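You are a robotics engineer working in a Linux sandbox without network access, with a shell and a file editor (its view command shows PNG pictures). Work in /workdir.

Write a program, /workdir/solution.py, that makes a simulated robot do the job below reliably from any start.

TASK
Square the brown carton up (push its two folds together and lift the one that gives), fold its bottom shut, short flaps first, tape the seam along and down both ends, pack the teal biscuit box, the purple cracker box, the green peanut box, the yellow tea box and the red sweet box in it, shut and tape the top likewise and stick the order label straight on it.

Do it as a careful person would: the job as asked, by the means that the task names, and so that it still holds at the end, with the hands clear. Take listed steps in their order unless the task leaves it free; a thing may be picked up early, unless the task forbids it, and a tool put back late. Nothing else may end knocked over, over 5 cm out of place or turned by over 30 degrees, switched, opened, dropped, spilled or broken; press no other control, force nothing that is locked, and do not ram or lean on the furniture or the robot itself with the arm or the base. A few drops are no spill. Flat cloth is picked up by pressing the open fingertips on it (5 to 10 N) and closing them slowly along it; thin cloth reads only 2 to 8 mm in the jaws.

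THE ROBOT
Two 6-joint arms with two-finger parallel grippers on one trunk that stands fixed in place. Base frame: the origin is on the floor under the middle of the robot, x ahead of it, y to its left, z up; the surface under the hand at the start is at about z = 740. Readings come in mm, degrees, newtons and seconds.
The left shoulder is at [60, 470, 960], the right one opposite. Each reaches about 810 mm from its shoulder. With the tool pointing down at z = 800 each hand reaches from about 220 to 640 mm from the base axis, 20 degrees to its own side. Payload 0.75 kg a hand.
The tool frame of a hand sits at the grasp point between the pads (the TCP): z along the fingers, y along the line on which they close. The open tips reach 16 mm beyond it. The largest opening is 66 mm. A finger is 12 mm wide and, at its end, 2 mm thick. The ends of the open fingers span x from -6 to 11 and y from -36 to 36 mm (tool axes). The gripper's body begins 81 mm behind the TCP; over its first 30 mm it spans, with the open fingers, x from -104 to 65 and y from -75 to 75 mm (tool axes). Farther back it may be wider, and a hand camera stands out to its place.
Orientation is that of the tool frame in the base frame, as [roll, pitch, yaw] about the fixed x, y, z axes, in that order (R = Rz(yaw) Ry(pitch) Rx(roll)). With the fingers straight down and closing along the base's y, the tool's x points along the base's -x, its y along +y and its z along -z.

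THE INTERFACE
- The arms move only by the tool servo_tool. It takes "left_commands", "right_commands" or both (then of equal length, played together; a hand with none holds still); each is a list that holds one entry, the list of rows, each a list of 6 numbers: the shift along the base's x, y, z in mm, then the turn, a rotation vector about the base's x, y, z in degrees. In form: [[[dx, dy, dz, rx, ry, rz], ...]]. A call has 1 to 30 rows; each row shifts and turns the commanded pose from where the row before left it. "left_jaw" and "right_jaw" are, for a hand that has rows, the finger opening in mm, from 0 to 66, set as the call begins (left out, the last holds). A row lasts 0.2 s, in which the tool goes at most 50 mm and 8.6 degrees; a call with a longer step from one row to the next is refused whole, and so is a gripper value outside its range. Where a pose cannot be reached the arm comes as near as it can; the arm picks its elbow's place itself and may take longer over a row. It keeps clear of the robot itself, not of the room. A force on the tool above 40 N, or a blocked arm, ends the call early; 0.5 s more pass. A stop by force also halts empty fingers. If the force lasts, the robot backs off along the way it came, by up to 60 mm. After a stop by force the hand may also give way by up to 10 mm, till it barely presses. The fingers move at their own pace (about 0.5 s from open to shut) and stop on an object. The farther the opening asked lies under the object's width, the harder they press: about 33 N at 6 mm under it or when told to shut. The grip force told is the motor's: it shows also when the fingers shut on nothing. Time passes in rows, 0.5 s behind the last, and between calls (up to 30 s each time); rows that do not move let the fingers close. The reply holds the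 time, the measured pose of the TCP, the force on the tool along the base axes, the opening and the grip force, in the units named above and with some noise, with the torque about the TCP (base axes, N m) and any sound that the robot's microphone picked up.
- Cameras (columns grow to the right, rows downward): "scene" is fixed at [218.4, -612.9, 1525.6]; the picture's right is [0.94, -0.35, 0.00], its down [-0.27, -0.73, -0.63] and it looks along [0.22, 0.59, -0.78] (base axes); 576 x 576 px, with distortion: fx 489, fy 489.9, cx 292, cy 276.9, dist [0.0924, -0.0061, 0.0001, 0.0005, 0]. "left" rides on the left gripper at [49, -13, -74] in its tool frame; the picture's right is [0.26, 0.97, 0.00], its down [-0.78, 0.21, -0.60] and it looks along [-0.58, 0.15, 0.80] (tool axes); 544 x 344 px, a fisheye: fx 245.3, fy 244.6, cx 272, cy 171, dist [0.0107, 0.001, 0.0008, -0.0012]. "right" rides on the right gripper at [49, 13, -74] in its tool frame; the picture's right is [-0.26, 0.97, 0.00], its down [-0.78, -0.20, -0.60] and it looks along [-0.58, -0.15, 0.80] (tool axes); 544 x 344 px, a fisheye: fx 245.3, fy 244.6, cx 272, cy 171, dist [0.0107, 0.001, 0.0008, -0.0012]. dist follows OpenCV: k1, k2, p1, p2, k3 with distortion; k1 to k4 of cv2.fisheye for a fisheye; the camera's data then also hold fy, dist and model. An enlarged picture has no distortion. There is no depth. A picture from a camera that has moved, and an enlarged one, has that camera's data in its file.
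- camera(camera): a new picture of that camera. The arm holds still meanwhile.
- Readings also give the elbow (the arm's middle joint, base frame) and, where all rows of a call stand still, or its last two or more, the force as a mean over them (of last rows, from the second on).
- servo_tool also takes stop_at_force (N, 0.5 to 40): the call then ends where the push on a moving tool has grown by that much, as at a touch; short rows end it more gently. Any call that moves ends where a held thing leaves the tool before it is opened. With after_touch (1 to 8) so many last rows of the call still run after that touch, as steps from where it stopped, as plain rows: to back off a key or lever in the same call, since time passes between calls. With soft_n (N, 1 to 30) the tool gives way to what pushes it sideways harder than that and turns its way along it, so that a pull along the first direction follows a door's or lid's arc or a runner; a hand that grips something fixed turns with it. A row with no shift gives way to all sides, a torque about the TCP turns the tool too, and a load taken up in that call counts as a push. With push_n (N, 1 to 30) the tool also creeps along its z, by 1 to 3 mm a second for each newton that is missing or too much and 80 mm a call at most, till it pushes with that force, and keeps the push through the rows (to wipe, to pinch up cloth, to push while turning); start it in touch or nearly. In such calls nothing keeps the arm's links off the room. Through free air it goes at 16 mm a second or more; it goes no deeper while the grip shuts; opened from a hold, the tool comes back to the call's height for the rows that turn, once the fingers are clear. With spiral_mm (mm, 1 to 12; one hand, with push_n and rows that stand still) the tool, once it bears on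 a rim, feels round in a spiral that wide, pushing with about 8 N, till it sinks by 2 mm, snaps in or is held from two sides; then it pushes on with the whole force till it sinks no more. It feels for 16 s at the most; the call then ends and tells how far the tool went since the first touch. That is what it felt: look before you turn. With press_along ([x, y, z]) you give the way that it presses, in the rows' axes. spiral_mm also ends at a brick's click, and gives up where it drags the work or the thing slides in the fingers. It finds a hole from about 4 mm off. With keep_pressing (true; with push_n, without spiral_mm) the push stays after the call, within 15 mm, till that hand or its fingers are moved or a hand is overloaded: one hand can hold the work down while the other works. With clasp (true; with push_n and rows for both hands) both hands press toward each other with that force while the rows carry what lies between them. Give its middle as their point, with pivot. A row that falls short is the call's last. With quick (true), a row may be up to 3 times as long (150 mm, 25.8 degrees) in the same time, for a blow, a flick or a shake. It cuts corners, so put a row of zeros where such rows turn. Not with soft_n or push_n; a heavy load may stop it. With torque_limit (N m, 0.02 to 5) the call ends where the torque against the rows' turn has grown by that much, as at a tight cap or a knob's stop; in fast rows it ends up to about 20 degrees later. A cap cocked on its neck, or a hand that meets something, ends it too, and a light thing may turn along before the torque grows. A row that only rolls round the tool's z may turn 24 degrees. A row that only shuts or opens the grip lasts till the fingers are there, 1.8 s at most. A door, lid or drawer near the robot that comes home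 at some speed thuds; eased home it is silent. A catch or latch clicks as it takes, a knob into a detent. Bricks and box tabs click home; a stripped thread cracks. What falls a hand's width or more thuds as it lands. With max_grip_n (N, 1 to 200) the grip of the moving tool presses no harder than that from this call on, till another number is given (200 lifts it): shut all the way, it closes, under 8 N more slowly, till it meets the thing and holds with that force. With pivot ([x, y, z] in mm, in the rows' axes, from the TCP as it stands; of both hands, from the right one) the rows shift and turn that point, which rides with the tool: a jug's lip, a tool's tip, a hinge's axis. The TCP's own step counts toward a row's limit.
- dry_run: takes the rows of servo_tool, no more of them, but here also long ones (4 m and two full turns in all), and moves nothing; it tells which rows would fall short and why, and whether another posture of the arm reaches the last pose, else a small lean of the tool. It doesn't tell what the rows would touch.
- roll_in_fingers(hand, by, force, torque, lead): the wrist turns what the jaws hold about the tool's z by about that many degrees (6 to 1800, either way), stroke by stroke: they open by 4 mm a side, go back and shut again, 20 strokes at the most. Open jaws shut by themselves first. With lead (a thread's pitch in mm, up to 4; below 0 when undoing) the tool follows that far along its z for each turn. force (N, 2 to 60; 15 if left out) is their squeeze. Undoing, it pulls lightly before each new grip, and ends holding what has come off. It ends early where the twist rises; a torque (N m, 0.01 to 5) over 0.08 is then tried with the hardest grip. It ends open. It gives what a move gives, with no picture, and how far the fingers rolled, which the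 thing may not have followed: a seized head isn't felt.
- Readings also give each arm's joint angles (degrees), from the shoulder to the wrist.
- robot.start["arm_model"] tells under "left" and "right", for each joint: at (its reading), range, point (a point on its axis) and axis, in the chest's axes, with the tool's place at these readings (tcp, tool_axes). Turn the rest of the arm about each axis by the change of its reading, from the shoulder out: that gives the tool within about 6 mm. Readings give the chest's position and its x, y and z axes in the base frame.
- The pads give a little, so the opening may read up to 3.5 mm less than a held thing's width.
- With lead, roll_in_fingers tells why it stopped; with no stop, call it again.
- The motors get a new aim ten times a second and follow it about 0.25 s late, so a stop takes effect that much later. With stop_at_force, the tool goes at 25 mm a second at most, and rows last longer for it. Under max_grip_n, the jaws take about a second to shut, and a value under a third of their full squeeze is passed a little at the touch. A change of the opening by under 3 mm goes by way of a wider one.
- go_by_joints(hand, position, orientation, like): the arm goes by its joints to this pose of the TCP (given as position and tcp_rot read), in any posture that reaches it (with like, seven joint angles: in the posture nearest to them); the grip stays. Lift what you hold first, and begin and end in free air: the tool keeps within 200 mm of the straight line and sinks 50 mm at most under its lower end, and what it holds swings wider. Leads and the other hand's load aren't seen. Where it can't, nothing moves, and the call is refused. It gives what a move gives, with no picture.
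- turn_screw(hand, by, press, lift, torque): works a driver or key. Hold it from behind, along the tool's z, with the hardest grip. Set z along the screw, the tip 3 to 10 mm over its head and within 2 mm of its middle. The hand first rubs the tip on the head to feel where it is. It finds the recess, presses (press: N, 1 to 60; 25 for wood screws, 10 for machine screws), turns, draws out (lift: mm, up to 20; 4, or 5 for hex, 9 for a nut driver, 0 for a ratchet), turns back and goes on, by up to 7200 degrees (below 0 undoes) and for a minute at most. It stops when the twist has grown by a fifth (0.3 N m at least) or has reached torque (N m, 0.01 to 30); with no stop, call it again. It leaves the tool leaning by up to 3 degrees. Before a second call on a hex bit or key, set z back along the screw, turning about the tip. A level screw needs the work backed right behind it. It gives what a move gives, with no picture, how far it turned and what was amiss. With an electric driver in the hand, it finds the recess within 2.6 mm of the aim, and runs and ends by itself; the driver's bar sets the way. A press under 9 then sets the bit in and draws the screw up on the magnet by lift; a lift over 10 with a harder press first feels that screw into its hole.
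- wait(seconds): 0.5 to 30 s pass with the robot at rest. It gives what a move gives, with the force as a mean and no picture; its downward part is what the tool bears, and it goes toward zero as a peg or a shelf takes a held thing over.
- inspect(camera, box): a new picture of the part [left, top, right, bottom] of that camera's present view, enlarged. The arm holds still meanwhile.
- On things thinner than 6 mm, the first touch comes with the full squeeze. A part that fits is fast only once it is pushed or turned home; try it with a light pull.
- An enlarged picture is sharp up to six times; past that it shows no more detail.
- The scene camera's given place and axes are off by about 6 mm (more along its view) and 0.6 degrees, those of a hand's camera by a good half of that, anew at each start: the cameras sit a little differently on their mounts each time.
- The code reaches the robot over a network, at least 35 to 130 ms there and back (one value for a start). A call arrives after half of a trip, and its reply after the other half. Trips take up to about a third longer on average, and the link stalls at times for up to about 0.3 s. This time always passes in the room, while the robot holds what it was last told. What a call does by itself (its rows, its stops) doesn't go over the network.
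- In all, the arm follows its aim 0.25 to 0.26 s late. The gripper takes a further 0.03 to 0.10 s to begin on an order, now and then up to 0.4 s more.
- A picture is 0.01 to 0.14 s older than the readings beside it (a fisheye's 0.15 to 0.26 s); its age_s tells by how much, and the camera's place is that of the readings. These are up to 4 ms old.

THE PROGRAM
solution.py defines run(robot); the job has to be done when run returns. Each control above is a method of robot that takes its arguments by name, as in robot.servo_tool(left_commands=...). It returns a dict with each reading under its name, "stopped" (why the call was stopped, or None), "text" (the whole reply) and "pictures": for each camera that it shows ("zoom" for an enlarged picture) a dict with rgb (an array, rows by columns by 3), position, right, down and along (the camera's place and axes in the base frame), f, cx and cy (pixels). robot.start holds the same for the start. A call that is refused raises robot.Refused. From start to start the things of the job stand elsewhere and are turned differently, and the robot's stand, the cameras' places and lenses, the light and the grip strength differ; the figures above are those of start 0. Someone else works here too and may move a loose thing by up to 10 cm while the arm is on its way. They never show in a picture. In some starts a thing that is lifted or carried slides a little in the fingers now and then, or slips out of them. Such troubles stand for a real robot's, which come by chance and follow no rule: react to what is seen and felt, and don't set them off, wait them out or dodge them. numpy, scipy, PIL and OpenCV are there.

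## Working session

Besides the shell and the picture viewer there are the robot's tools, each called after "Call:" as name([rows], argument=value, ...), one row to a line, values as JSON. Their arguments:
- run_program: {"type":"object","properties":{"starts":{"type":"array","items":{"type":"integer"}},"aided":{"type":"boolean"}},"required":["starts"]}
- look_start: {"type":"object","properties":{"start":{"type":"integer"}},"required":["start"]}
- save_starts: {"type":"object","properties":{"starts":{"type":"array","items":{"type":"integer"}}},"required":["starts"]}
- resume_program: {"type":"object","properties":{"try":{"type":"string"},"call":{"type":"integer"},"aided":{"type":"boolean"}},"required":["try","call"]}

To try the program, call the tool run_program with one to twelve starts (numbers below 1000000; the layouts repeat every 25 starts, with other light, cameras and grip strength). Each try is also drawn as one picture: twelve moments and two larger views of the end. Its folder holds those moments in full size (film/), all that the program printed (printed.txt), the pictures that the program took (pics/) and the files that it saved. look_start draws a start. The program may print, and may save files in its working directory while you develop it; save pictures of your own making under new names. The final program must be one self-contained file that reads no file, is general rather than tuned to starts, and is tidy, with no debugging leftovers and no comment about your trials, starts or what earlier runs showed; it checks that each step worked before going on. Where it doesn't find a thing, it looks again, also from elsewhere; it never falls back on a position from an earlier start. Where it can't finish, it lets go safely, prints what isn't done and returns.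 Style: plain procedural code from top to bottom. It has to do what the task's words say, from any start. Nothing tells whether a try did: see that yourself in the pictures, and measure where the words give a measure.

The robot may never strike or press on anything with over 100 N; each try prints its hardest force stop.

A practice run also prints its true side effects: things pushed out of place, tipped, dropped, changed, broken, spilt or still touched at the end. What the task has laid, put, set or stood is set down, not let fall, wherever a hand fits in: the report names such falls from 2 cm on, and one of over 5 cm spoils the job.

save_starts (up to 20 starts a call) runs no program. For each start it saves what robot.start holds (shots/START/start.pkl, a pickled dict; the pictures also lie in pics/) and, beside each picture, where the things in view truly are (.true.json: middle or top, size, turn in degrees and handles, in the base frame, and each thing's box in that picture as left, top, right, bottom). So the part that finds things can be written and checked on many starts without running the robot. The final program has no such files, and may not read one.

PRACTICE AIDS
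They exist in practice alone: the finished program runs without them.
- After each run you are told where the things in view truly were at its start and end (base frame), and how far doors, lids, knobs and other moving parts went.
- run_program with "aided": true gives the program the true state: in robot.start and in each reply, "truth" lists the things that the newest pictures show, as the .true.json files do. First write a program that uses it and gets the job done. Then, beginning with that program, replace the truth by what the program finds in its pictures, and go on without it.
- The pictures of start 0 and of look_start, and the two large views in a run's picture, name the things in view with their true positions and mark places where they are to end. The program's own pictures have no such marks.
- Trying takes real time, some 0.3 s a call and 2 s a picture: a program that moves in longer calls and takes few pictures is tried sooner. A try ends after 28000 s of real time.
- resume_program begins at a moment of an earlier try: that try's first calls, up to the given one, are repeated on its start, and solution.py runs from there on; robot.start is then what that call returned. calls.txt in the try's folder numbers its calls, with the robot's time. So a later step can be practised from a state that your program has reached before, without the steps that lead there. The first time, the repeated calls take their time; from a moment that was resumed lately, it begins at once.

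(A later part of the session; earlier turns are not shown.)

```bash
cd /workdir && cat src/35_find.py src/90_run.py
```

```text
# ---------------------------------------------------------------- finding the things

NEARBY, ANYWHERE, TABLE_MIDDLE = (112, 112), (240, 600), vec(500, -130)
RIVAL_HANDICAP, TAPE_CONTRAST = 5, 0.16


def grid(xs, ys, z=0.0):
    return np.array(list(itertools.product(xs, ys, [z])), float)


def box_model(name, size):
    body = [block(np.eye(4), size)]
    skin = np.vstack([surface([block(np.eye(4), size - 8 * (np.arange(3) != k))], 11) for k in range(3)])
    skin = skin[(np.abs(skin) > size / 2 - 1).any(1) & (skin[:, 2] > 1 - size[2] / 2)]
    return model_of(body, outline(body, 5), (name, (0.75, -0.25), skin), ("card", (-0.4, 0.05), skin))


def label_model(on_feeder=True):
    paper = [block(np.eye(4), (*LABEL, 0.2))]
    white = ("white", (0.4, -0.3), grid(np.linspace(-52, 52, 9), np.linspace(-34, 34, 6), 0.1))
    dark = ("dark", (0.5, -0.5), np.vstack([grid(np.linspace(-15, 75, 9), (-47, 47)), grid((66, 76), np.linspace(-36, 36, 6))]))
    return model_of(paper, outline(paper, 6), *[white, dark][:1 + on_feeder])


def gun_model():
    top, handle = ROLL + UP * 23, GUN[4]
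    edges = np.vstack([ring(top, 54, 48), ring(top, 38, 48), outline([handle], 8)])
    red = np.vstack([ring(top, 31, 16)[:, 0], ring(top, 20, 8)[:, 0], grid(np.linspace(-145, -42, 12), (-22, -13), 15)])
    return model_of([handle, *(block(b.pose, (100, 41, 48)) for b in GUN[:4])], edges, ("red", (1, -0.5), red))


def carton_model(carton):
    """The outlines of its sheets of card, without a lying carton's creases, which hardly show."""
    blocks = carton_blocks(changed(carton, pose=np.eye(4)))
    edges = np.vstack([rectangle(b.pose @ pose((b.half[0], 0, 0), ry(90)), b.half[[2, 1]], 9) for b in blocks])
    creases = np.isclose(np.abs(edges[:, 0, 0]), HEIGHT / 2 - 4) & (carton.legs is None)
    return model_of(blocks, edges[~creases], ("card", (0.03, -0.3), surface(blocks, 45)))


def best_of(fits):
    return max(fits, key=lambda found: found.score)


def spot_box(name, sights, guess, span, doubt):
    """The box lies flat or, less likely, on its long side."""
    fits = []
    for size, favour in ((BOXES[name], 1), (BOXES[name][[0, 2, 1]], 0.8)) if doubt else ((S.sizes[name], 1),):
        found = fit(sights, box_model(name, size), on_table(*guess[:2, 3], turn_of(guess), size[2] / 2), (*span, 90))
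        fits.append(changed(found, size=size, score=found.score * favour))
    best = best_of(fits)
    if seen := best.score > 12 and best.parts[1][0] > 0.3:
        S.sizes[name] = best.size
        note_place(name, best.pose)
    return seen


def likeliest_carton(sights, guess, span, rivals):
    """The carton is in the state that was noted, unless one of the rival states fits clearly better."""
    def fitted(carton, span=None, rival=True):
        model = carton_model(carton)
        found = fit(sights, model, fit(sights, model, carton.pose, (*span, 30)).pose if span else carton.pose, (10, 10, 2), 5)
        return changed(found, carton=changed(carton, pose=found.pose), score=found.score - RIVAL_HANDICAP * rival, rival=rival)

    best, shift = fitted(changed(S.carton, pose=guess), span, False), (guess - S.carton.pose)[:3, 3]
    for other in rivals:
        if other.legs is not None and other.legs == best.carton.legs and other.flaps != S.carton.flaps:
            best = best_of([best, fitted(changed(other, pose=best.pose))])
        else:
            best = best_of([best, fitted(changed(other, pose=shifted(other.pose, shift)), span)])
    for change in (8, 4, 2) if best.rival and best.carton.legs is None else ():
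        best = best_of([best] + [fitted(changed(best.carton, angle=a)) for a in best.carton.angle + vec(-change, change) if a >= 7])
    return best


def spot(name, views, span=NEARBY, doubt=False):
    """Notes where the views show the thing, if they do so within this span of its last place. Tells whether they do.

    In doubt, the thing may also be in another state than the one that was noted.
    """
    sights, guess = sights_of(views, name), S.place[name]
    if span == ANYWHERE:
        guess = pose((*TABLE_MIDDLE, guess[2, 3]), guess[:3, :3])
    if name in BOXES:
        return spot_box(name, sights, guess, span, doubt)
    if name == "carton":
        found = likeliest_carton(sights, guess, span, S.rivals * doubt)
        if seen := found.score > 10 and found.parts[0][0] > 0.26 and found.parts[1][0] > 0.7:
            note_carton(found.carton)
            S.rivals = [] if doubt else S.rivals
        return seen
    found = fit(sights, gun_model() if name == "gun" else label_model(), guess, (*span, 40))
    if seen := found.score > 12 and found.parts[0][0] > 0.42 and found.parts[1][0] > 0.3:
        note_place(name, found.pose)
    return seen


def middle_of(name):
    return np.mean([b.pose[:3, 3] for b in carton_blocks(S.carton)], 0) if name == "carton" else S.place[name][:3, 3]


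def views_near(name):
    """New pictures of the thing. A camera right at the carton's wall sees too little of it."""
    views = views_of(middle_of(name), {"carton": 560, "gun": 480}.get(name, 330))
    return [view for view in views if name != "carton" or distances(view.pose[None, :3, 3], stacked(carton_blocks(S.carton))).min() > 70]


def top_of(name):
    middle = middle_of(name)
    return vec(*middle[:2], surface(S.room.get(name, []))[:, 2].max(initial=middle[2]))


def find(name):
    """Finds the thing near its last place or else, with a hand's camera, anywhere on the table.

    If the carton seems to be in an unexpected state, it is looked at from above as well.
    """
    views, places = views_near(name), [top_of(name)] + [vec(480, S.middle + y, TABLE) for y in (0, 220, -220)]
    if name == "carton" and S.rivals and (first := likeliest_carton(sights_of(views, name), S.carton.pose, NEARBY, S.rivals)).rival:
        S.room[name] = S.room[name] + carton_blocks(first.carton)
        views += peer(top_of(name), UP)
    if not (spot(name, views, NEARBY, True) or any(spot(name, peer(at, UP) + [look("scene")], ANYWHERE, True) for at in places)):
        raise Trouble(f"{title(name)} was not found")
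    S.mislaid.discard(name)


def title(name):
    return f"the {name} box" if name in BOXES else f"the {name}"


def look_again(name, limit=14):
    """Someone may have moved the thing while the hand was on its way. Returns the small correction that its pose needs."""
    expected, views = S.place[name], views_near(name)
    if not spot(name, views) and any(in_sight(sight, surface(S.room[name])).mean() > 0.4 for sight in sights_of(views, name)):
        S.mislaid.add(name)
    elif norm(difference(expected, S.place[name]) / (limit, limit, 4, 1, 1, limit / 2)) < 1:
        return S.place[name] @ inverse(expected)
    raise Trouble(f"{title(name)} is not where it was")


def close_in(arm, name, options, jaw, what=None, least=3):
    """Like approach, with the options corrected by a new look at the thing from there."""
    first = approach(arm, options, jaw, what or title(name), [name], least)
    correction = look_again(name, 36)
    options = [changed(o, way=list(correction @ o.way), cost=o.cost + 6 * (o.way is not first.way)) for o in options]
    return approach(arm, options, jaw, what or title(name), [name], least - 4)


def surface_heights(points):
    """The true heights of those of the calibration's points that lie on the table or on top of a thing; 0 for the others."""
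    heights = np.where((points[:, 0] < 680) & (points[:, 1] > S.place["gun"][1, 3] - 50), TABLE, 0)
    for b in [S.room[name][0] for name in (*BOXES, "label")] + [S.room["label"][1], *S.room["carton"]]:
        inside = (np.abs(apply(inverse(b.pose), points)[:, :2]) < b.half[:2]).all(1)
        heights[inside] = np.maximum(heights[inside], b.pose[2, 3] + b.half[2])
    return heights * (np.abs(points[:, 2] - heights) < 9)


def find_everything():
    """Calibrates the arms and the cameras on pictures of the table, and finds the things in these pictures."""
    S.place = {name: on_table(*TABLE_MIDDLE, 0, height - TABLE) for name, height in (("label", LABEL_HEIGHT), ("gun", GUN_HEIGHT))}
    S.place.update({name: on_table(*TABLE_MIDDLE, 0) for name in BOXES})
    eye = vec(*S.robot.start["pictures"]["scene"]["position"])
    choose_parking(eye, TABLE_MIDDLE[1])
    both(*S.parking.values())
    S.scene = look("scene")
    balance_colours([S.scene], TABLE_MIDDLE[1])
    S.middle = S.place["label"][1, 3] + 145 if spot("label", [S.scene], ANYWHERE) else TABLE_MIDDLE[1]
    choose_parking(eye, S.middle)
    views = survey(S.middle)
    bundle = calibrate(views)
    balance_colours(views, S.middle)
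    missing = [name for name in S.place if not spot(name, views, ANYWHERE, True)]
    S.carton = lying(on_table(420, S.middle, 0), 2)
    S.place["carton"] = S.carton.pose
    if not spot("carton", [S.scene]):
        missing.append("carton")
    if not missing:
        adjust(views, bundle, surface_heights(bundle.points))
    for name in S.place:
        if name in missing or not spot(name, views, (28, 28)):
            find(name)
    note_neighbours()
    S.leftmost = max(S.place[name][1, 3] for name in BOXES) + 10


def colour_area(view, kind, T, half):
    """How many square millimetres of a level rectangle show this colour."""
    points = apply(T, grid(*(np.arange(-h, h, 4) for h in half)))
    pixels = project(view, points)
    return 16 * (sample(picture_map(view, kind, 1), pixels) * sample(view.free, pixels, cv2.INTER_NEAREST)).sum()


def tape_shows(view, face, start, end):
    """How strongly a band of the tape's width stands out on a face (x along the seam, z outwards); None if it is not in sight."""
    across = np.arange(-60, 61, 3)
    points = apply(face, grid(np.linspace(start, end, 6), across))
    if unit((view.pose - face)[:3, 3]) @ face[:3, 2] < 0.2 or in_sight(sights_of([view], "carton")[0], points).mean() < 0.9:
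        return None
    logs = np.median(np.log(sample(view.rgb, project(view, points)) + 20.0).reshape(6, -1, 3), 0)
    logs = 2.5 * logs - 1.5 * logs.mean(1, keepdims=True)

    def step_at(v):
        return logs[(across > v + 3) & (across < v + 16)].mean(0) - logs[(across < v - 3) & (across > v - 16)].mean(0)

    return max(np.sqrt(max(0, -step_at(v - 24) @ step_at(v + 24))) for v in range(-15, 16, 3))


# ---------------------------------------------------------------- the job

def recover(arms=ARMS):
    """After a mishap the hands get clear, put back what they carry and park; then what has gone astray is looked for."""
    for arm in arms:
        name = S.load[arm].name
        if name in (*BOXES, "gun") and opening(arm) < 12:
            below = where(arm) @ inverse(S.held)
            S.load[arm] = EMPTY
            note_place(name, on_table(*below[:2, 3], turn_of(below), S.place[name][2, 3] - TABLE))
            S.mislaid.add(name)
        if not parked(arm):
            back_off(arm)
    for arm in arms:
        name = S.load[arm].name
        if name == "gun":
            put_gun_back()
        elif name in BOXES:
            put_box(arm, name, [from_above(S.place[name] @ S.held)])
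    park(*arms)
    for arm in arms:
        by_joints(arm, S.command[arm], S.q[arm])
    for name in sorted(S.mislaid):
        if name in BOXES and distances(middle_of(name)[None], stacked(S.room["carton"])).min() < 60 and S.carton.legs == 0:
            if lies_in_carton(name, peer(middle_of("carton"), UP)):
                S.packed.append(name)
                S.mislaid.remove(name)
                del S.room[name]
                continue
        find(name)


def attempt(step, tries, arms=ARMS):
    for k in range(1, tries + 1):
        try:
            if k > 1:
                recover(arms)
            return step()
        except Trouble as trouble:
            if k == tries:
                raise
            print(f"Trying again: {trouble}.")


def erect():
    for _ in range(8):
        park(*ARMS)
        find("carton")
        if S.carton.legs:
            return
        if S.carton.angle > 72:
            stand_up(standing_place(S.carton))
        elif S.carton.angle > 15 or (better := squaring_place(S.carton)) is S.carton:
            square_up()
        elif better:
            drag_tube(better.pose)
        else:
            clear_left_fold()
    raise Trouble("the carton does not stand yet")


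def fold_flaps():
    """Folds the short flaps, then the long ones, which the left hand goes on holding."""
    find("carton")
    if min(S.carton.flaps[:2]) < 80:
        make_room_for(closing_tasks, CLOSING_TURNS)
    for side in (RIGHT_END, LEFT_END) * 2:
        if S.carton.flaps[side] < 80:
            fold_short_flap(side)
            find("carton")
    if min(S.carton.flaps[:2]) == 0:
        raise Trouble("a short flap stands open")
    make_room_for(taping_tasks, CLOSING_TURNS)
    if min(S.carton.flaps[2:]) < 80:
        fold_long_flap(NEAR)
        find("carton")
        if S.carton.flaps[NEAR] == 0:
            note_carton(with_flaps(S.carton, {RIGHT_END: 70, LEFT_END: 70}))
            raise Trouble("the short flaps are in the way of the long ones")
        fold_long_flap(FAR)
    hold_flaps()
    find("carton")
    if min(S.carton.flaps[2:]) < 80:
        raise Trouble("a long flap stands open")
    S.rivals = [with_flaps(S.carton, {NEAR: SPRUNG_BACK, FAR: SPRUNG_BACK})]


def seal():
    """Shuts the flaps and tapes them. Tells where tape is missing afterwards."""
    attempt(fold_flaps, 5)
    attempt(fetch_gun, 4, ["right"])
    tape_seam()
    put_gun_back()
    park(*ARMS)
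    find("carton")
    if min(S.carton.flaps[2:]) < 80:
        raise Trouble("the tape does not hold the flaps")
    return bare_places()


def close_and_tape():
    if attempt(seal, 3):
        S.doubts += [f"no tape was seen on the {place}" for place in attempt(seal, 2)]


def turn_upright():
    find("carton")
    if S.carton.legs:
        turn_over(packing_place(S.carton))
    if S.carton.legs:
        raise Trouble("the carton is still bottom up")


def pack():
    while len(S.packed) < len(BOXES):
        pack_box()
    park(*ARMS)


def fetch_label():
    find("carton")
    make_room_for(labelling_tasks, SQUARE_TURNS + (110, 120))
    peel_label()


def stick_label():
    if S.load["right"].name:
        lay_label()
    smooth_label()
    park(*ARMS)


def label():
    attempt(fetch_label, 4)
    attempt(stick_label, 3)
    find("carton")
    if not label_is_straight():
        S.doubts.append("the label was not seen straight on the carton")


def run(robot):
    steps = [("finding the things", lambda: attempt(find_everything, 2)), ("squaring the carton up", lambda: attempt(erect, 12)),
             ("shutting and taping its bottom", close_and_tape), ("turning it over", lambda: attempt(turn_upright, 3)),
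             ("packing the boxes", lambda: attempt(pack, 14)), ("shutting and taping its top", close_and_tape), ("labelling it", label)]
    take_over(robot)
    try:
        while steps:
            steps[0][1]()
            del steps[0]
    except Trouble as trouble:
        print(f"Stopped: {trouble}. Not done: {', '.join(what for what, _ in steps)}.")
        S.mislaid.clear()
        with contextlib.suppress(Trouble):
            recover()
    for doubt in S.doubts:
        print(f"Not confirmed: {doubt}.")
```

```bash
cd /workdir && cat src/10_robot.py src/15_room.py
```

```text
# ---------------------------------------------------------------- moving the soft arms

def call(name, **arguments):
    try:
        reply = getattr(S.robot, name)(**arguments)
    except S.robot.Refused as refusal:
        raise Trouble(f"the robot refused: {refusal}") from refusal
    if "left_position" in reply:
        S.reading = reply
    return reply


def read_pose(arm):
    R = Rotation.from_euler("xyz", S.reading[arm + "_tcp_rot"], degrees=True).as_matrix()
    return pose(S.reading[arm + "_position"], R)


def read_joints(arm):
    return np.delete(np.array(S.reading[arm + "_joint angles"], float), 2)


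def where(arm):
    """Where the tool truly is."""
    q = read_joints(arm)
    return forward(arm, q + S.offset[arm]) @ inverse(forward(arm, q)) @ read_pose(arm)


def goal(arm):
    """Where the tool was last sent, without the lead that makes it press."""
    return forward(arm, S.q[arm])


def opening(arm):
    return S.reading[arm + "_gripper_width"]


def restart_from_reading(arm):
    S.command[arm] = read_pose(arm)
    S.q[arm] = read_joints(arm) + S.offset[arm]
    S.force[arm] = np.zeros(3)
    S.trim[arm] = np.zeros(6)


def by_joints(arm, command, q):
    """Sets the command outright; the arm goes there by its joints. Only in free air."""
    reply = call("go_by_joints", hand=arm, position=command[:3, 3].tolist(), like=np.insert(q - S.offset[arm], 2, 0).tolist(),
                 orientation=Rotation.from_matrix(command[:3, :3]).as_euler("xyz", degrees=True).tolist())
    S.command[arm], S.q[arm], S.force[arm], S.trim[arm] = command, q, np.zeros(3), np.zeros(6)
    if reply["stopped"]:
        restart_from_reading(arm)
        raise Trouble(f"the {arm} arm was stopped: {reply['stopped']}")


def take_over(robot):
    """Sets both arms' commands to known poses."""
    S.robot, S.reading = robot, robot.start
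    S.offset, S.mount, S.trim, S.slack = ({arm: np.zeros(6) for arm in ARMS} for _ in range(4))
    S.load = dict.fromkeys(ARMS, EMPTY)
    S.command, S.q, S.force = {}, {}, {}
    S.scene_error, S.room, S.parking = np.zeros(6), furniture(), dict.fromkeys(ARMS, PARK)
    S.place, S.home, S.sizes, S.rivals, S.mislaid = {}, {}, dict(BOXES), [], set()
    S.packed, S.doubts, S.random, S.fold_height = [], [], np.random.default_rng(0), 1.2
    for arm in ARMS:
        restart_from_reading(arm)
    for arm in ARMS:
        by_joints(arm, S.command[arm], S.q[arm])


def pressing(target, force):
    """A waypoint at which the hand presses on the work with this force."""
    return target, np.asarray(force, float)


def spell_out(starts, paths, speed, turn):
    """Rows of (joint angles, force) for each arm. Poses are joined by straight lines, joint angles evenly."""
    rows = {arm: [starts[arm]] for arm in paths}
    for k in range(max(map(len, paths.values()))):
        legs, count = {}, 1
        for arm, path in paths.items():
            point = path[min(k, len(path) - 1)]
            target, force = point if isinstance(point, tuple) else (point, np.zeros(3))
            q0, force0 = rows[arm][-1]
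            T0 = forward(arm, q0)
            if target.ndim == 1:
                way = [forward(arm, q0 + (target - q0) * t) for t in np.linspace(0, 1, 9)]
                steps = 8 * np.array([difference(a, b) for a, b in zip(way, way[1:])])
                size = max(norm(steps[:, :3]).max() / speed, norm(steps[:, 3:]).max() / turn,
                           np.abs(target - q0).max() / (1.5 * turn))
                step = target - q0
            else:
                step = difference(T0, target)
                size = max(norm(step[:3]) / speed, norm(step[3:]) / turn)
            count = max(count, math.ceil(size - 1e-6), math.ceil(norm(force - force0) / 6))
            legs[arm] = target.ndim, q0, T0, step, force0, force
        for arm, (kind, q0, T0, step, force0, force) in legs.items():
            for t in np.arange(1, count + 1) / count:
                q = q0 + step * t if kind == 1 else nearest(arm, stepped(T0, step * t), rows[arm][-1][0])
                if q is None:
                    raise Trouble(f"the {arm} arm does not reach")
                rows[arm].append((q, force0 + (force - force0) * t))
    return rows


def servo_pose(arm, q, force, slack, trim):
    """The command that brings the arm to q against its weight, its friction and the work."""
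    load = S.load[arm]
    weight = weight_torques(arm, q)
    work = torques(arm, q, force, load.contact) + torques(arm, q, UP * load.weight, load.centre)
    lead = SAG * weight + np.degrees(work / STIFFNESS) + (FRICTION + LOAD_FRICTION * np.abs(weight)) * slack
    return forward(arm, q - S.offset[arm] + trim + lead)


def move(left=None, right=None, speed=36, turn=7, jaws=None, hold=0, **limits):
    """Runs the arms through their waypoints together. Tells why it was stopped, if it was."""
    paths = {arm: path if isinstance(path, list) else [path]
             for arm, path in zip(ARMS, (left, right)) if path is not None}
    rows = spell_out({arm: (S.q[arm], S.force[arm]) for arm in paths}, paths, speed, turn)
    plan, last = [], {arm: (S.command[arm], S.slack[arm], S.trim[arm]) for arm in paths}
    for k in range(1, len(next(iter(rows.values())))):
        now = {}
        for arm in paths:
            q, force = rows[arm][k]
            change = q - rows[arm][k - 1][0]
            slack = np.clip(last[arm][1] + change / 0.25, -1, 1)
            trim = last[arm][2] * np.exp(-np.abs(change) / 15)
            now[arm] = servo_pose(arm, q, force, slack, trim), slack, trim
        steps = {arm: difference(last[arm][0], now[arm][0]) for arm in paths}
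        parts = max(1, *(math.ceil(max(norm(s[:3]) / 49, norm(s[3:]) / 8.5)) for s in steps.values()))
        plan += [{arm: (steps[arm] / parts, stepped(last[arm][0], steps[arm] * part / parts), *now[arm][1:], *rows[arm][k])
                  for arm in paths} for part in range(1, parts + 1)]
        last = now
    plan += [{arm: (np.zeros(6), *plan[-1][arm][1:]) for arm in paths}] * hold
    for first in range(0, len(plan), 30):
        batch = plan[first:first + 30]
        arguments = {arm + "_commands": [[row[arm][0].tolist() for row in batch]] for arm in paths}
        arguments.update({arm + "_jaw": float(width) for arm, width in (jaws or {}).items()})
        for arm in paths:
            S.command[arm], S.slack[arm], S.trim[arm], S.q[arm], S.force[arm] = batch[-1][arm][1:]
        reply = call("servo_tool", **arguments, **limits)
        short = re.search(r"row (\d+):.*short by ([\d.]+) mm", reply["text"])
        if reply["stopped"] or short:
            for arm in paths:
                if reply["stopped"] or float(short[2]) > 10:
                    restart_from_reading(arm)
                else:
                    S.command[arm], S.slack[arm], S.trim[arm], S.q[arm], S.force[arm] = batch[int(short[1]) - 1][arm][1:]
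            return reply["stopped"] or "out of reach"
    return None


def go(arm, path, jaw=None, **options):
    return move(**{arm: path}, jaws=None if jaw is None else {arm: jaw}, **options)


def settle(*arms, within=2.0):
    """Trims the commands till the hands, in free air, truly are where they were sent."""
    for _ in range(3):
        off = [arm for arm in arms if norm(where(arm)[:3, 3] - goal(arm)[:3, 3]) > within]
        if not off:
            return
        for arm in off:
            reached = nearest(arm, where(arm), S.q[arm])
            error = S.q[arm] - (read_joints(arm) + S.offset[arm] if reached is None or abs(reached[4]) < 15 else reached)
            error[np.abs(error) < (0.08, 0.08, 0.1, 0.25, 0.25, 0.4)] = 0
            reverses = error * S.slack[arm] < 0
            S.trim[arm] = S.trim[arm] + error * np.where(reverses, 0.5, 1)
            S.slack[arm] = np.where(error == 0, S.slack[arm], np.sign(error))
        move(**{arm: pressing(S.q[arm], S.force[arm]) for arm in off})


# ---------------------------------------------------------------- keeping clear of things

def block(T, size):
    return SimpleNamespace(pose=T, half=vec(*size) / 2)


def between(low, high):
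    return block(pose((vec(*low) + high) / 2), vec(*high) - low)


def placed(T, blocks):
    return [block(T @ b.pose, 2 * b.half) for b in blocks]


def surface(blocks, step=17):
    """Points all over the blocks."""
    points = [np.zeros((0, 3))]
    for b in blocks:
        grid = np.array(list(itertools.product(*(np.linspace(-1, 1, math.ceil(2 * h / step) + 1) for h in b.half))))
        points.append(apply(b.pose, grid[(np.abs(grid) == 1).any(1)] * b.half))
    return np.vstack(points)


def furniture():
    poster = pose((810, 0, 850), frame((-0.87, 0, 0.49), (0, 1, 0)))
    return {"table": [between((255, -1500, TABLE - 100), (1000, 1500, TABLE))],
            "bench": [between((-300, -900, 0), (172, 900, 832))],
            "poster": placed(poster, [between((-130, -1500, -100), (260, 1500, 0))])}


def hand_blocks(arm):
    """The gripper's body with both cameras and the wrist, in the tool frame."""
    return [between((-23, -75, -99), (19, 75, -75)), between((-40, -22, -135), (28, 22, -95)),
            block(pose((-90, 0, -116), ry(24)), (48, 50, 26)), between((-70, -12, -135), (-40, 12, -112)),
            block(pose((40, 13 * MIRROR[arm], -83)), (46, 22, 20)), between((-34, -34, -222), (34, 34, -135))]


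@functools.cache
def hand_points(arm, jaw):
    fingers = [(x, side * (jaw / 2 + y), 16 - back) for back in range(0, 90, 8) for side in (-1, 1)
               for x in (-3 - min(0.38 * back, 26), 8 + min(0.27 * back, 18))
               for y in (0.07 * back, 2 + min(0.42 * back, 22))]
    return np.vstack([fingers, surface(hand_blocks(arm))])


def arm_blocks(arm, q, jaw, load=EMPTY):
    """The whole arm, in the base frame."""
    T, joints, axes = chain(arm, q)
    links = [block(pose((a + b) / 2, frame(b - a, axes[1])), (width, width, norm(b - a) + 40))
             for a, b, width in ((joints[1], joints[2], 90), (joints[2], joints[3], 60))]
    fingers = [between((-6 - x, -jaw / 2 - y, z - 30), (10 + x, jaw / 2 + y, z))
               for x, y, z in ((6, 10, 16), (16, 20, -14), (20, 24, -44))]
    return links + placed(T, hand_blocks(arm) + fingers + load.blocks)


def stacked(blocks):
    poses = np.array([b.pose for b in blocks])
    return poses[:, :3, :3], np.einsum("bji,bj->bi", poses[:, :3, :3], poses[:, :3, 3]), np.array([b.half for b in blocks])


def obstacles(arm, ignore=()):
    other = ARMS[arm == "left"]
    room = {**S.room, other: arm_blocks(other, S.q[other], opening(other), S.load[other])}
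    return stacked([b for name, blocks in room.items() if name not in ignore for b in blocks])


def distances(points, stack):
    """For each of the stacked blocks the distance of the nearest point; negative inside."""
    axes, centres, half = stack
    out = np.abs(points @ axes - centres[:, None]) - half[:, None]
    return (norm(np.maximum(out, 0)) + np.minimum(out.max(-1), 0)).min(1)


def free_round(name, blocks):
    """How far a thing would be from the others if it took up these blocks."""
    others = [b for thing, parts in S.room.items() if thing not in (name, "table") for b in parts]
    return distances(surface(blocks, 25), stacked(others)).min()


def clearance(arm, q, stack, jaw, load=EMPTY):
    T, joints, _ = chain(arm, q)
    points = apply(T, np.vstack([hand_points(arm, round(jaw)), load.points]))
    near = distances(points[::12], stack) < 110
    hand = distances(points, [part[near] for part in stack]).min(initial=60)
    return min(hand, distances(np.linspace(joints[2], joints[3], 8), stack).min() - 32)


def follow(arm, q, way):
    """The joint angles along straight lines through the poses, or None where the arm cannot do that smoothly."""
    path = [q]
    for start, end in zip(way, way[1:]):
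        step = difference(start, end)
        count = math.ceil(max(norm(step[:3]) / 25, norm(step[3:]) / 8, 1))
        for t in np.arange(1, count + 1) / count:
            path.append(nearest(arm, stepped(start, step * t), path[-1]))
            if path[-1] is None or np.abs(path[-1] - path[-2]).max() > 30:
                return None
    return path


def ease(path):
    """How far, in degrees, a path keeps from the joints' limits, the straight elbow and the straight wrist."""
    path = np.array(path)
    return min(margin(path), path[:, 2].min() - ELBOW_OFFSET - 12, 2 * np.abs(path[:, 4]).min() - 10)


def choose(arm, options, jaw, ignore=(), load=EMPTY, least=3):
    """The best of several options, each with a way of poses and a cost; None if the arm can follow none of them.

    The option is given its first and last joint angles and a score.
    """
    stack, paths, best = obstacles(arm, ignore), [], None
    for option in options:
        for q in solutions(arm, option.way[0]):
            path = follow(arm, q, option.way) if ease([q]) > 4 else None
            if path and ease(path) > 4:
                paths.append((min(ease(path), 14) - 0.02 * (abs(q[3]) + abs(q[5]) / 2) - option.cost, path, option))
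    for merit, path, option in sorted(paths, key=lambda entry: -entry[0]):
        if best and merit + 16 <= best.score:
            break
        room = 16
        for q in path[::-1]:
            room = min(room, clearance(arm, q, stack, jaw, load)) if room >= least else room
        if room >= least and (not best or merit + room > best.score):
            best = SimpleNamespace(**vars(option), first=path[0], last=path[-1], score=merit + room)
    return best


def option(way, cost=0.0, **more):
    return SimpleNamespace(way=way, cost=cost, **more)


def route(arm, target, jaw, samples, berth):
    """Joint angles to go through on the way to the target: the shortest clear way over a few likely postures, if there is one."""
    stack, load, start = obstacles(arm), S.load[arm], S.q[arm]
    ends = [(forward(arm, q)[:3, 3], clearance(arm, q, stack, jaw, load)) for q in (start, target)]

    def clear(q):
        T = forward(arm, q)
        wanted = min(berth, *(room - 3 + berth / 220 * norm(T[:3, 3] - at) for at, room in ends))
        return seated(T, load) and clearance(arm, q, stack, jaw, load) > wanted

    nodes = [start, target]
    for q in (start, target):
        T = forward(arm, q)
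        ways_out = [UP * 40, UP * 90, UP * 170, UP * 260, -T[:3, 2] * 50, UP * 80 - T[:3, 2] * 100]
        nodes += [nearest(arm, shifted(T, out), q) for out in ways_out]
    for _ in range(samples):
        share = np.clip(S.random.uniform(-0.15, 1.15), 0, 1)
        nodes.append(start + (target - start) * share + S.random.normal((0, -20, 0, 0, 0, 0), (22, 20, 22, 30, 30, 30)))
    nodes = nodes[:2] + [q for q in nodes[2:] + [PARK] if q is not None and ease([q]) > 4 and abs(q[4]) > 20 and q[2] < 152 and clear(q)]
    nodes, tools = np.array(nodes), np.array([forward(arm, q)[:3, 3] for q in nodes])
    lengths = np.maximum(norm(tools - tools[:, None]), 3.5 * np.abs(nodes - nodes[:, None]).max(-1))
    costs, proven = lengths + 40 + 200 * (np.outer(nodes[:, 4], nodes[:, 4]) < 0), set()
    while (before := dijkstra(costs, indices=1, return_predecessors=True)[1])[0] >= 0:
        path = [0]
        while path[-1] != 1:
            path.append(before[path[-1]])
        for i, j in zip(path, path[1:]):
            steps = np.linspace(nodes[i], nodes[j], math.ceil(costs[i, j] / 18) + 1)[1:-1]
            if (i, j) not in proven and not all(map(clear, S.random.permutation(steps))):
                costs[i, j] = costs[j, i] = np.inf
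                break
            proven.add((i, j))
        else:
            return [nodes[i] for i in path[1:]]
    return None


def run_way(arm, path, jaw=None, **options):
    """Like go, for a way on which nothing should stop the hand."""
    reason = go(arm, path, jaw, **options)
    if reason:
        raise Trouble(f"the {arm} arm was stopped: {reason}")


def run_regardless(arm, path, jaw=None, **options):
    """Like run_way, where it does no harm if the work slips out of the fingers on the way."""
    for _ in range(3):
        reason, path = go(arm, path, jaw, **options), path[-1] if isinstance(path, list) else path
        if not reason:
            return
        if "left the tool" not in reason:
            break
    raise Trouble(f"the {arm} arm was stopped: {reason}")


def both(left, right, **options):
    reason = move(left, right, **options)
    if reason:
        raise Trouble(f"the arms were stopped: {reason}")


def travel(arm, target, jaw=None, speed=38):
    """Takes the arm through free air to these joint angles. Through the straight wrist it has to go by its joints."""
    routes = (route(arm, target, max(opening(arm), jaw or 0), *effort) for effort in ((70, 26), (150, 26), (250, 18), (350, 10)))
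    way, postures = [S.q[arm]], next(filter(None, routes), None)
    if not postures:
        raise Trouble(f"the {arm} arm finds no clear way")
    for q in postures:
        last = way[-1]
        if last[4] * q[4] < 0:
            shares = sorted(np.clip((vec(-14, 14) - last[4]) / (q[4] - last[4]), 0, 1))
            before, after = (last + (q - last) * share for share in shares)
            run_way(arm, way[1:] + [before], jaw, speed=speed, turn=speed / 5)
            by_joints(arm, servo_pose(arm, after, np.zeros(3), 0, 0), after)
            way = [after]
        way.append(q)
    run_way(arm, way[1:], jaw, speed=speed, turn=speed / 5)


def first_hit(eye, directions, blocks):
    """How far rays from the eye go till they meet one of the blocks."""
    reach, directions = np.full(directions.shape[:-1], 1e4, np.float32), np.float32(directions)
    for b in blocks:
        enter, leave = 0, reach
        for axis, half in zip(np.float32(b.pose[:3, :3].T), np.float32(b.half)):
            slope = 1 / (directions @ axis + 1e-9)
            middle, spread = np.float32((b.pose[:3, 3] - eye) @ axis) * slope, half * np.abs(slope)
            enter, leave = np.maximum(enter, middle - spread), np.minimum(leave, middle + spread)
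        reach = np.where(enter < leave, enter, reach)
    return reach


def hidden(eye, points, blocks, short=4):
    """Which of the points one of the blocks hides from the eye."""
    return first_hit(eye, unit(points - eye), blocks) < norm(points - eye) - short


def choose_parking(eye, middle):
    """Each arm is to fold up where it hides least of the table round this y from the fixed camera."""
    work = np.array(list(itertools.product(range(270, 660, 40), middle + np.arange(-420, 341, 40), (760, 930))), float)
    postures = [PARK + (turn, 0, 0, 0, 0, 0) for turn in (0, 20, -20, 40, -40, 55, -60, 70, 85)]
    S.parking = {arm: min(postures, key=lambda q: hidden(eye, work, arm_blocks(arm, q, 66)).sum() + abs(q[0] - PARK[0]) / 10)
                 for arm in ARMS}


def parked(arm):
    return np.abs(S.q[arm] - S.parking[arm]).max() < 1


def park(*arms):
    for arm in arms:
        if not parked(arm):
            travel(arm, S.parking[arm])


def back_off(arm):
    """The hand stops pressing, lets go of what it does not carry, and gets clear of what it touches."""
    if S.load[arm].name in (None, "carton"):
        S.load[arm] = EMPTY
        go(arm, S.q[arm], min(66, opening(arm) + 26), hold=2, max_grip_n=200)
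    here, stack = where(arm), obstacles(arm)
    ways = [[here, shifted(here, UP * up - here[:3, 2] * back)] for up, back in ((55, 10), (35, 40), (0, 55), (20, 0))]
    paths = [path for way in ways if (path := follow(arm, S.q[arm], way)) and margin(path) > 0]
    rooms = [sum(min(clearance(arm, path[k], stack, opening(arm), S.load[arm]), 15) for k in (1, -1)) for path in paths]
    go(arm, paths[np.argmax(rooms)] if paths else S.q[arm], speed=12)


def approach(arm, options, jaw, what, ignore=(), least=3):
    """Takes the arm to the beginning of the best option and returns that."""
    best = choose(arm, options, jaw, ignore, S.load[arm], least)
    if not best:
        raise Trouble(f"the {arm} hand cannot get at {what}")
    travel(arm, best.first, None if S.load[arm].name else jaw)
    return best


def load_of(name, blocks, weight, centre, contact=FINGERTIP, seat=0):
    """What a hand carries, in its tool frame. With seat (1 or -1) its weight has to turn it that way round y."""
    return SimpleNamespace(name=name, blocks=blocks, points=surface(blocks, 22), weight=weight, centre=centre, contact=contact, seat=seat)


def take_up(arm, load, held):
    """The hand carries a thing from the table, with the tool in this pose in the thing's frame."""
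    S.load[arm], S.held = load, held
    S.room.pop(load.name, None)
    S.mislaid.discard(load.name)


def seated(T, load):
    return load.seat * np.cross(T[:3, :3] @ load.centre, -UP * load.weight) @ T[:3, 1] > -90
```

```bash
cd /workdir && cat src/60_flaps.py src/70_tape.py src/75_flip.py
```

```text
# ---------------------------------------------------------------- folding the flaps
# A finger presses a flap's edge straight down while it follows the edge's arc, so the light carton does not slide.

def edge_of(carton, side, angle, along, reach=FLAP):
    return apply(flap_frame(carton, side, angle), (CARD / 2, along, reach))


def short_flap_way(carton, side, tilt, across):
    """One of the open fingers leans over the flap's edge and pushes it shut; then the two go down astride its hinge."""
    sign, way = (1 if side == LEFT_END else -1), []
    for angle in (0, 6, 12, 22, 35, 50, 65, 80, 95):
        R = carton.pose[:3, :3] @ ry(-sign * np.interp(angle, (50, 95), (30, 0))) @ aim(-90, tilt)
        back = 18 if angle <= 50 else 0
        face = vec(2.5, -sign * (35 + 0.42 * back), 16 - back)
        way.append(tip(edge_of(carton, side, angle, sign * across, FLAP if back else 57), R, face))
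    for u, below in ((90, 12), (92, 35), (101, 35)):
        way.append(carton.pose @ tip(vec(sign * u, across, carton.legs + SIDES[side][2] - below), aim(-90, tilt)))
    return [shifted(way[0], UP * 45), shifted(way[0], UP * 10), *way]


def short_flap_options(carton, side):
    return [option(short_flap_way(carton, side, tilt, across), abs(tilt - 24) / 4) for tilt, across in ((18, -20), (24, -30), (30, -40))]


def fold_short_flap(side):
    """The card springs back, so the flap is squeezed far past shut and held there for a while."""
    *way, astride, low, squeeze = close_in("right", "carton", short_flap_options(S.carton, side), 66, "a short flap").way
    S.rivals = [with_flaps(S.carton, {side: angle}) for angle in (0, 45, 90)]
    run_way("right", way[1], speed=15)
    settle("right")
    run_way("right", [pressing(T, -UP * force) for T, force in zip(way[2:], (3, 7, 7, 7, 7, 6, 5, 4, 4))]
            + [pressing(astride, -UP * 5)], speed=8, turn=4)
    mark("astride")
    run_way("right", pressing(low, -UP * 5), 50, speed=8)
    mark("low")
    run_regardless("right", squeeze, 22, speed=4, hold=3, max_grip_n=15)
    mark("squeezed")
    call("wait", seconds=10)
    run_way("right", [low, astride], 50, speed=8, max_grip_n=200)
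    run_way("right", [shifted(astride, UP * 50), shifted(astride, UP * 130)], 66, speed=20)
    note_carton(S.rivals.pop())
    mark("left")


def long_flap_way(carton, side, steepest, skew):
    """The undersides of the spread fingers lie across the flap's edge."""
    way = []
    for angle in (0, 5, 10, 20, 30, 40, 50, 60, 70, *((80, 86) if side == NEAR else (76,))):
        tilt = min(steepest, 134 - angle) if side == NEAR else 60
        edge = edge_of(carton, side, angle, 10 if side == NEAR else -10) - carton.pose[:3, 1] * CARD / 2 * (1 if side == NEAR else -1)
        way.append(tip(edge, carton.pose[:3, :3] @ aim(-90, tilt) @ rotation(unit((1, 0, 0.27)) * skew), vec(13.4, 0, -4)))
    return [shifted(way[0], UP * 40), shifted(way[0], UP * 10), *way]


def long_flap_options(carton, side):
    return [option(long_flap_way(carton, side, tilt, skew), (84 - tilt) / 4 + abs(skew) / 5)
            for tilt in ((84, 73, 62) if side == NEAR else (84,)) for skew in (0, -12, 12, -22, 22)]


def fold_long_flap(side):
    way = close_in("right", "carton", long_flap_options(S.carton, side), 36, "a long flap").way
    S.rivals = [S.carton, with_flaps(S.carton, {side: SPRUNG_BACK})]
    run_way("right", way[1], speed=15)
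    settle("right")
    run_way("right", [pressing(way[2], -UP * 3)] + [pressing(T, -UP * 8.5) for T in way[3:]], speed=8, turn=4)
    mark("long")
    if side == NEAR:
        call("wait", seconds=4)
        run_way("right", shifted(way[-2], UP * 110 + S.carton.pose[:3, 1] * 20))
    note_carton(with_flaps(S.carton, {NEAR: SPRUNG_BACK} if side == NEAR else {NEAR: 73, FAR: 80}))


def on_top(carton, u, v, above, towards, tilt):
    return carton.pose @ tip(vec(u, v, carton.legs + HEIGHT + above), aim(towards, tilt))


def holding_options(carton):
    """The left hand's spread fingertips on both long flaps, at the left end."""
    return [option([on_top(carton, 84, 0, above, 180, tilt) for above in (70, 32, 4, 0)], abs(tilt - 48) / 3) for tilt in (40, 48, 56)]


def hold_flaps():
    way = close_in("left", "carton", holding_options(S.carton), 62, "the long flaps").way
    run_way("left", way[1])
    settle("left")
    run_way("left", [way[2], pressing(way[3], -UP * 18)], speed=10)
    run_way("right", [goal("right"), shifted(goal("right"), UP * 40 - S.carton.pose[:3, 0] * 20)], speed=15)
    note_carton(changed(S.carton, flaps=[90] * 4))
    mark("held")


# ---------------------------------------------------------------- taping

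HANDLE = vec(-37.3, -17.7, -16.4)
GUN_HELD = pose((-50, -17.7, -6), ry(-50) @ aim(0, 0, 180))  # lifted, it swings till its handle rests on the hand


def gun_load(held):
    """The gun as a load, given the tool's pose in the gun's frame."""
    to_tool = inverse(held)
    return load_of("gun", placed(to_tool, GUN), 5.5, apply(to_tool, (20, 0, 0)), apply(to_tool, ROLLER), seat=-1)


SEATED_GUN = gun_load(GUN_HELD)


def gun_options(G, heights=(110, 45, 0)):
    """The fingers astride the front of the handle; a little askew where the wrist needs that."""
    options = []
    for pitch, lean, turn in itertools.product((33, 22), (0, -6, 6, -11, 11), (0, -5, 5)):
        grasp = tip(HANDLE, rz(turn) @ rx(lean) @ ry(-pitch) @ aim(0, 0, 180), vec(0, 0, 16))
        options.append(option([shifted(G @ grasp, UP * up) for up in heights], (33 - pitch) / 5 + abs(lean) / 2 + abs(turn) / 2, grasp=grasp))
    return options


def put_gun_back():
    home = S.home["gun"]
    above = approach("right", gun_options(home, (115, 75)), 22, "the gun's place", least=-3)
    T = home @ above.grasp
    run_way("right", above.way[1])
    settle("right", within=4)
    run_way("right", shifted(T, UP * 45), speed=15)
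    S.load["right"] = EMPTY
    note_place("gun", S.home.pop("gun"))
    run_regardless("right", [pressing(shifted(T, UP * 25), UP * 3), pressing(shifted(T, UP * 2), UP)], speed=6, hold=2)
    run_way("right", goal("right"), 50, hold=2)
    run_way("right", shifted(T, UP * 60), speed=15)


def gun_at(carton, held, u, above, lean):
    """The tool pose that has the roller's axis over the seam, this far above the top, with the gun leaning along it."""
    R = carton.pose[:3, :3] @ ry(-lean) @ np.column_stack([(0, 0, -1), (-1, 0, 0), (0, 1, 0)])
    return tip(apply(carton.pose, (u, 0, carton.legs + HEIGHT + above)), R, ROLLER) @ held


def holds_gun():
    return 16 < opening("right") < 30


def fetch_gun():
    """Gripped lightly, the gun swings to its seat as it is lifted."""
    T = close_in("right", "gun", gun_options(S.place["gun"]), 50).way[-1]
    S.mislaid.add("gun")
    run_way("right", shifted(T, UP * 40), speed=20)
    settle("right")
    run_way("right", T, speed=12)
    run_way("right", T, 0, hold=6, max_grip_n=18)
    mark("gun gripped")
    if not holds_gun():
        raise Trouble("the fingers missed the gun's handle")
    S.home.setdefault("gun", S.place["gun"])
    take_up("right", SEATED_GUN, GUN_HELD)
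    run_way("right", shifted(T, UP * 125), speed=12)
    run_way("right", goal("right"), 0, hold=2, max_grip_n=200)
    mark("gun lifted")
    measure_gun()


def measure_gun():
    """Finds how the gun sits in the hand."""
    guess = where("right") @ inverse(S.held)
    sights = sights_of(views_of(apply(guess, ROLL), 420), "gun")
    found = fit(sights, gun_model(), guess, (14, 14, 21), 7, pose(S.held[:3, 3], rx(90)))
    if not holds_gun() or found.parts[0][0] < 0.35:
        raise Trouble("the gun does not sit properly in the hand")
    S.held = inverse(found.pose) @ where("right")
    S.load["right"] = gun_load(S.held)


def taping_way(carton, held):
    """Up the right end, along the seam and down the left end, hopping over the edges: the stages of the gun's way."""
    wall = HALF_LONG + ROLLER_RADIUS
    stages = dict(start=[(-wall - 30, -25, 8), (-wall - 14, -47, 8)], first_end=[(-wall, -47, 8), (-wall, -7, 8)],
                  hop_up=[(-wall - 4, -3, 8), (-wall - 3, 27, 3), (-101, 27, 0)], first_half=[(-101, 12, 0), (-50, 12, 0)],
                  second_half=[(0, 12, 0), (98, 12, 0)],
                  hop_down=[(98, 22, 0), *((108, 22, lean) for lean in (-10, -22, -34, -46, -58)), (wall + 7, 16, -58), (wall + 7, -7, -58)],
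                  last_end=[(wall, -7, -58), (wall, -42, -58)], cut=[(wall, -42, lean) for lean in (-49, -40, -32)],
                  away=[(wall + 40, -40, -32), (wall + 30, 50, -25), (40, 70, 0)])
    return SimpleNamespace(**{name: [gun_at(carton, held, *place) for place in places] for name, places in stages.items()})


def taping_options(carton, held=GUN_HELD):
    return [option([T for stage in vars(taping_way(carton, held)).values() for T in stage])]


def steadying_options(carton):
    """The left hand's closed fingertips on the far edge of the top, clear of the gun."""
    return [option([on_top(carton, 60, -62, above, towards, tilt) for above in (45, 6, 0)], abs(towards - 130) / 3 + (tilt - 58) / 2)
            for towards in (120, 130, 140) for tilt in (58, 66)]


def tape_seam():
    def roll(stage, force, speed):
        run_way("right", [pressing(T, force) for T in stage], speed=speed, turn=5, hold=1)

    def measured_way():
        measure_gun()
        return taping_way(S.carton, S.held)

    approach("right", taping_options(S.carton, S.held), opening("right"), "the seam", ["carton", "left"], least=-5)
    look_again("carton")
    way, u = measured_way(), S.carton.pose[:3, 0]
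    mark("gun ready")
    run_way("right", way.start, speed=20)
    settle("right")
    run_way("right", way.first_end[0], speed=4)
    roll(way.first_end[:1], u * 9, 4)
    mark("touch")
    roll(way.first_end[1:], u * 9, 5)
    mark("first end")
    run_way("right", way.hop_up, speed=6)
    way = measured_way()
    run_way("right", shifted(way.hop_up[-1], -UP * 5), speed=6)
    settle("right")
    roll(way.first_half[:1], -UP * 8, 4)
    mark("landed")
    roll(way.first_half[1:], -UP * 8, 8)
    mark("first half")
    if norm(apply(where("right") - goal("right"), S.load["right"].contact)) > 18:
        raise Trouble("the roller did not get on to the carton's top")
    run_way("left", [goal("left"), shifted(goal("left"), UP * 30)], speed=15)
    steady = approach("left", steadying_options(S.carton), 0, "the carton's top", ["carton", "right"]).way
    run_way("left", [steady[1], pressing(steady[2], -UP * 18)], speed=10)
    mark("steady")
    roll(way.second_half, -UP * 8, 8)
    mark("second half")
    run_way("right", way.hop_down, speed=6)
    way = measured_way()
    run_way("right", way.hop_down[-1], speed=6)
    settle("right")
    roll(way.last_end[:1], -u * 10, 4)
    mark("touch")
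    roll(way.last_end[1:], -u * 10, 5)
    mark("last end")
    roll(way.cut, -u * 8, 5)
    mark("cut")
    run_way("right", way.away[0], speed=8)
    run_way("right", way.away[1:], speed=20)
    mark("away")
    run_way("left", steady[::-1], speed=20)


def bare_places():
    """Where along the seam and down the ends the pictures show no tape."""
    views, top, bare = views_near("carton"), S.carton.pose @ pose(UP * (S.carton.legs + HEIGHT)), []
    places = {"middle of the seam": (top, -45, 45)}
    for side, T in (("left", top), ("right", top @ pose(R=rz(180)))):
        places |= {f"{side} part of the seam": (T, 60, 100), f"{side} end": (T @ pose((HALF_LONG, 0, 0), ry(90)), 14, 34)}
    for what, (face, start, end) in places.items():
        def contrasts():
            return [contrast for view in views if (contrast := tape_shows(view, face, start, end)) is not None]

        if max(contrasts(), default=0) < TAPE_CONTRAST:
            views += peer(apply(face, (start, 0, 0)), face[:3, 2])
        if max(contrasts(), default=1) < TAPE_CONTRAST:
            bare.append(what)
    return bare


# ---------------------------------------------------------------- turning the carton over

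CLASP_HEIGHT, CLASP_LIFT, CLASP_FORCE = 112, 165, 8


def turning_over(start, end, sense):
    """The poses of the carton's frame, raised to the height at which it is clasped: up, round and down."""
    stages = [(0, CLASP_HEIGHT), *((t, CLASP_LIFT) for t in np.linspace(0, 1, 13)), (1, CLASP_LIFT - 15),
              (1, LEGS + HEIGHT - CLASP_HEIGHT)]
    poses = [stepped(start, difference(start, end) * t) @ pose(UP * height, rx(sense * 180 * t)) for t, height in stages]
    for C in poses[1:-2]:
        C[0, 3] += max(0, 350 - apply(C, (HALF_LONG, 0, 0))[0])
    return poses


def clasp_way(poses, side, turns):
    """A hand's way on the carton's left (1) or right (-1) end, from clear of the wall to clear of it again."""
    way = [C @ tip(vec(side * HALF_LONG, 0, 0), R) for C, R in zip(poses, turns)]
    return [shifted(way[0], poses[0][:3, 0] * 18 * side + UP * 8), *way, shifted(way[-1], poses[-1][:3, 0] * 15 * side + UP * 10)]


def driver_options(start, end):
    """The left hand turns the carton with its spread fingertips, on which it rocks to keep off the table."""
    options = []
    for sense, roll, first, last in itertools.product((1, -1), (0, 180), (15, 30, 42), (20, 32, 45)):
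        pitches = [first] + [0] * 13 + [-0.7 * last, -last]
        way = clasp_way(turning_over(start, end, sense), 1, [aim(180, 90 - pitch, roll) for pitch in pitches])
        options.append(option(way, (first + last) / 20))
    return options


def pivot_options(poses, wall=math.inf):
    """The carton turns on the right hand's closed fingertips. The hand keeps off a wall that rises this far above them."""
    options = []
    for oblique, tilt, roll in itertools.product((-55, -45, -35, -20), (36, 50, 60, 70), (-60, 0, 60, 120, 180)):
        R = aim(oblique, tilt, roll)
        body = apply(tip(vec(0, 0, 0), R), surface(hand_blocks("right")))
        if R[0, 2] > 0.42 and body[body[:, 2] < wall + 15, 0].max(initial=-math.inf) < -18:
            options.append(option(clasp_way(poses, -1, itertools.repeat(R)), 25 * (1 - R[0, 2])))
    return options


def clasp(poses, drivers, pivots, outcomes):
    """Both hands press on the carton's ends while they take it through the poses. The last outcome is the one intended."""
    ways = [approach("left", drivers, 60, "the carton's left end", ["carton"], least=0).way,
            approach("right", pivots, 0, "the carton's right end", ["carton"], least=0).way]
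    step, shares = difference(poses[0], look_again("carton") @ poses[0]), np.r_[1, np.linspace(1, 0, len(poses)), 0]
    fading = [stepped(C, step * share) @ inverse(C) for C, share in zip([poses[0], *poses, poses[-1]], shares)]
    left_way, right_way = (list(np.array(fading) @ way) for way in ways)
    left, right = ([pressing(T, sign * CLASP_FORCE * C[:3, 0]) for T, C in zip(way[1:], poses)]
                   for way, sign in ((left_way, -1), (right_way, 1)))
    settle(*ARMS)
    S.rivals = outcomes
    S.mislaid.add("carton")
    both([left_way[1], left[0]], [right_way[1], right[0]], speed=6, hold=2)
    mark("clasped")
    both(left[1:], right[1:], speed=11, turn=5, hold=2)
    mark("moved")
    both(left_way[-2:], right_way[-2:], speed=8)
    note_carton(S.rivals.pop())
    park(*ARMS)
    find("carton")


def turning_options(carton, place):
    poses = turning_over(carton.pose, place, 0)
    return poses, driver_options(carton.pose, place), pivot_options(poses)


def turn_over(place):
    clasp(*turning_options(S.carton, place), [S.carton, standing(place, 0)])


def sliding_options(carton, place):
    """The left hand's spread fingertips and the right hand's closed ones shove the carton along the table."""
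    poses = [stepped(carton.pose, difference(carton.pose, place) * t) @ pose(UP * (70 + carton.legs / 2)) for t in np.linspace(0, 1, 6)]
    drivers = [option(clasp_way(poses, 1, itertools.repeat(aim(180, tilt))), abs(tilt - 50) / 5) for tilt in (35, 42, 50, 60)]
    return poses, drivers, pivot_options(poses, surface(carton_blocks(carton))[:, 2].max() - poses[0][2, 3])


def slide_carton(place):
    park(*ARMS)
    step = difference(S.carton.pose, place)
    clasp(*sliding_options(S.carton, place), [changed(S.carton, pose=stepped(S.carton.pose, step * t)) for t in (0.5, 1)])
```

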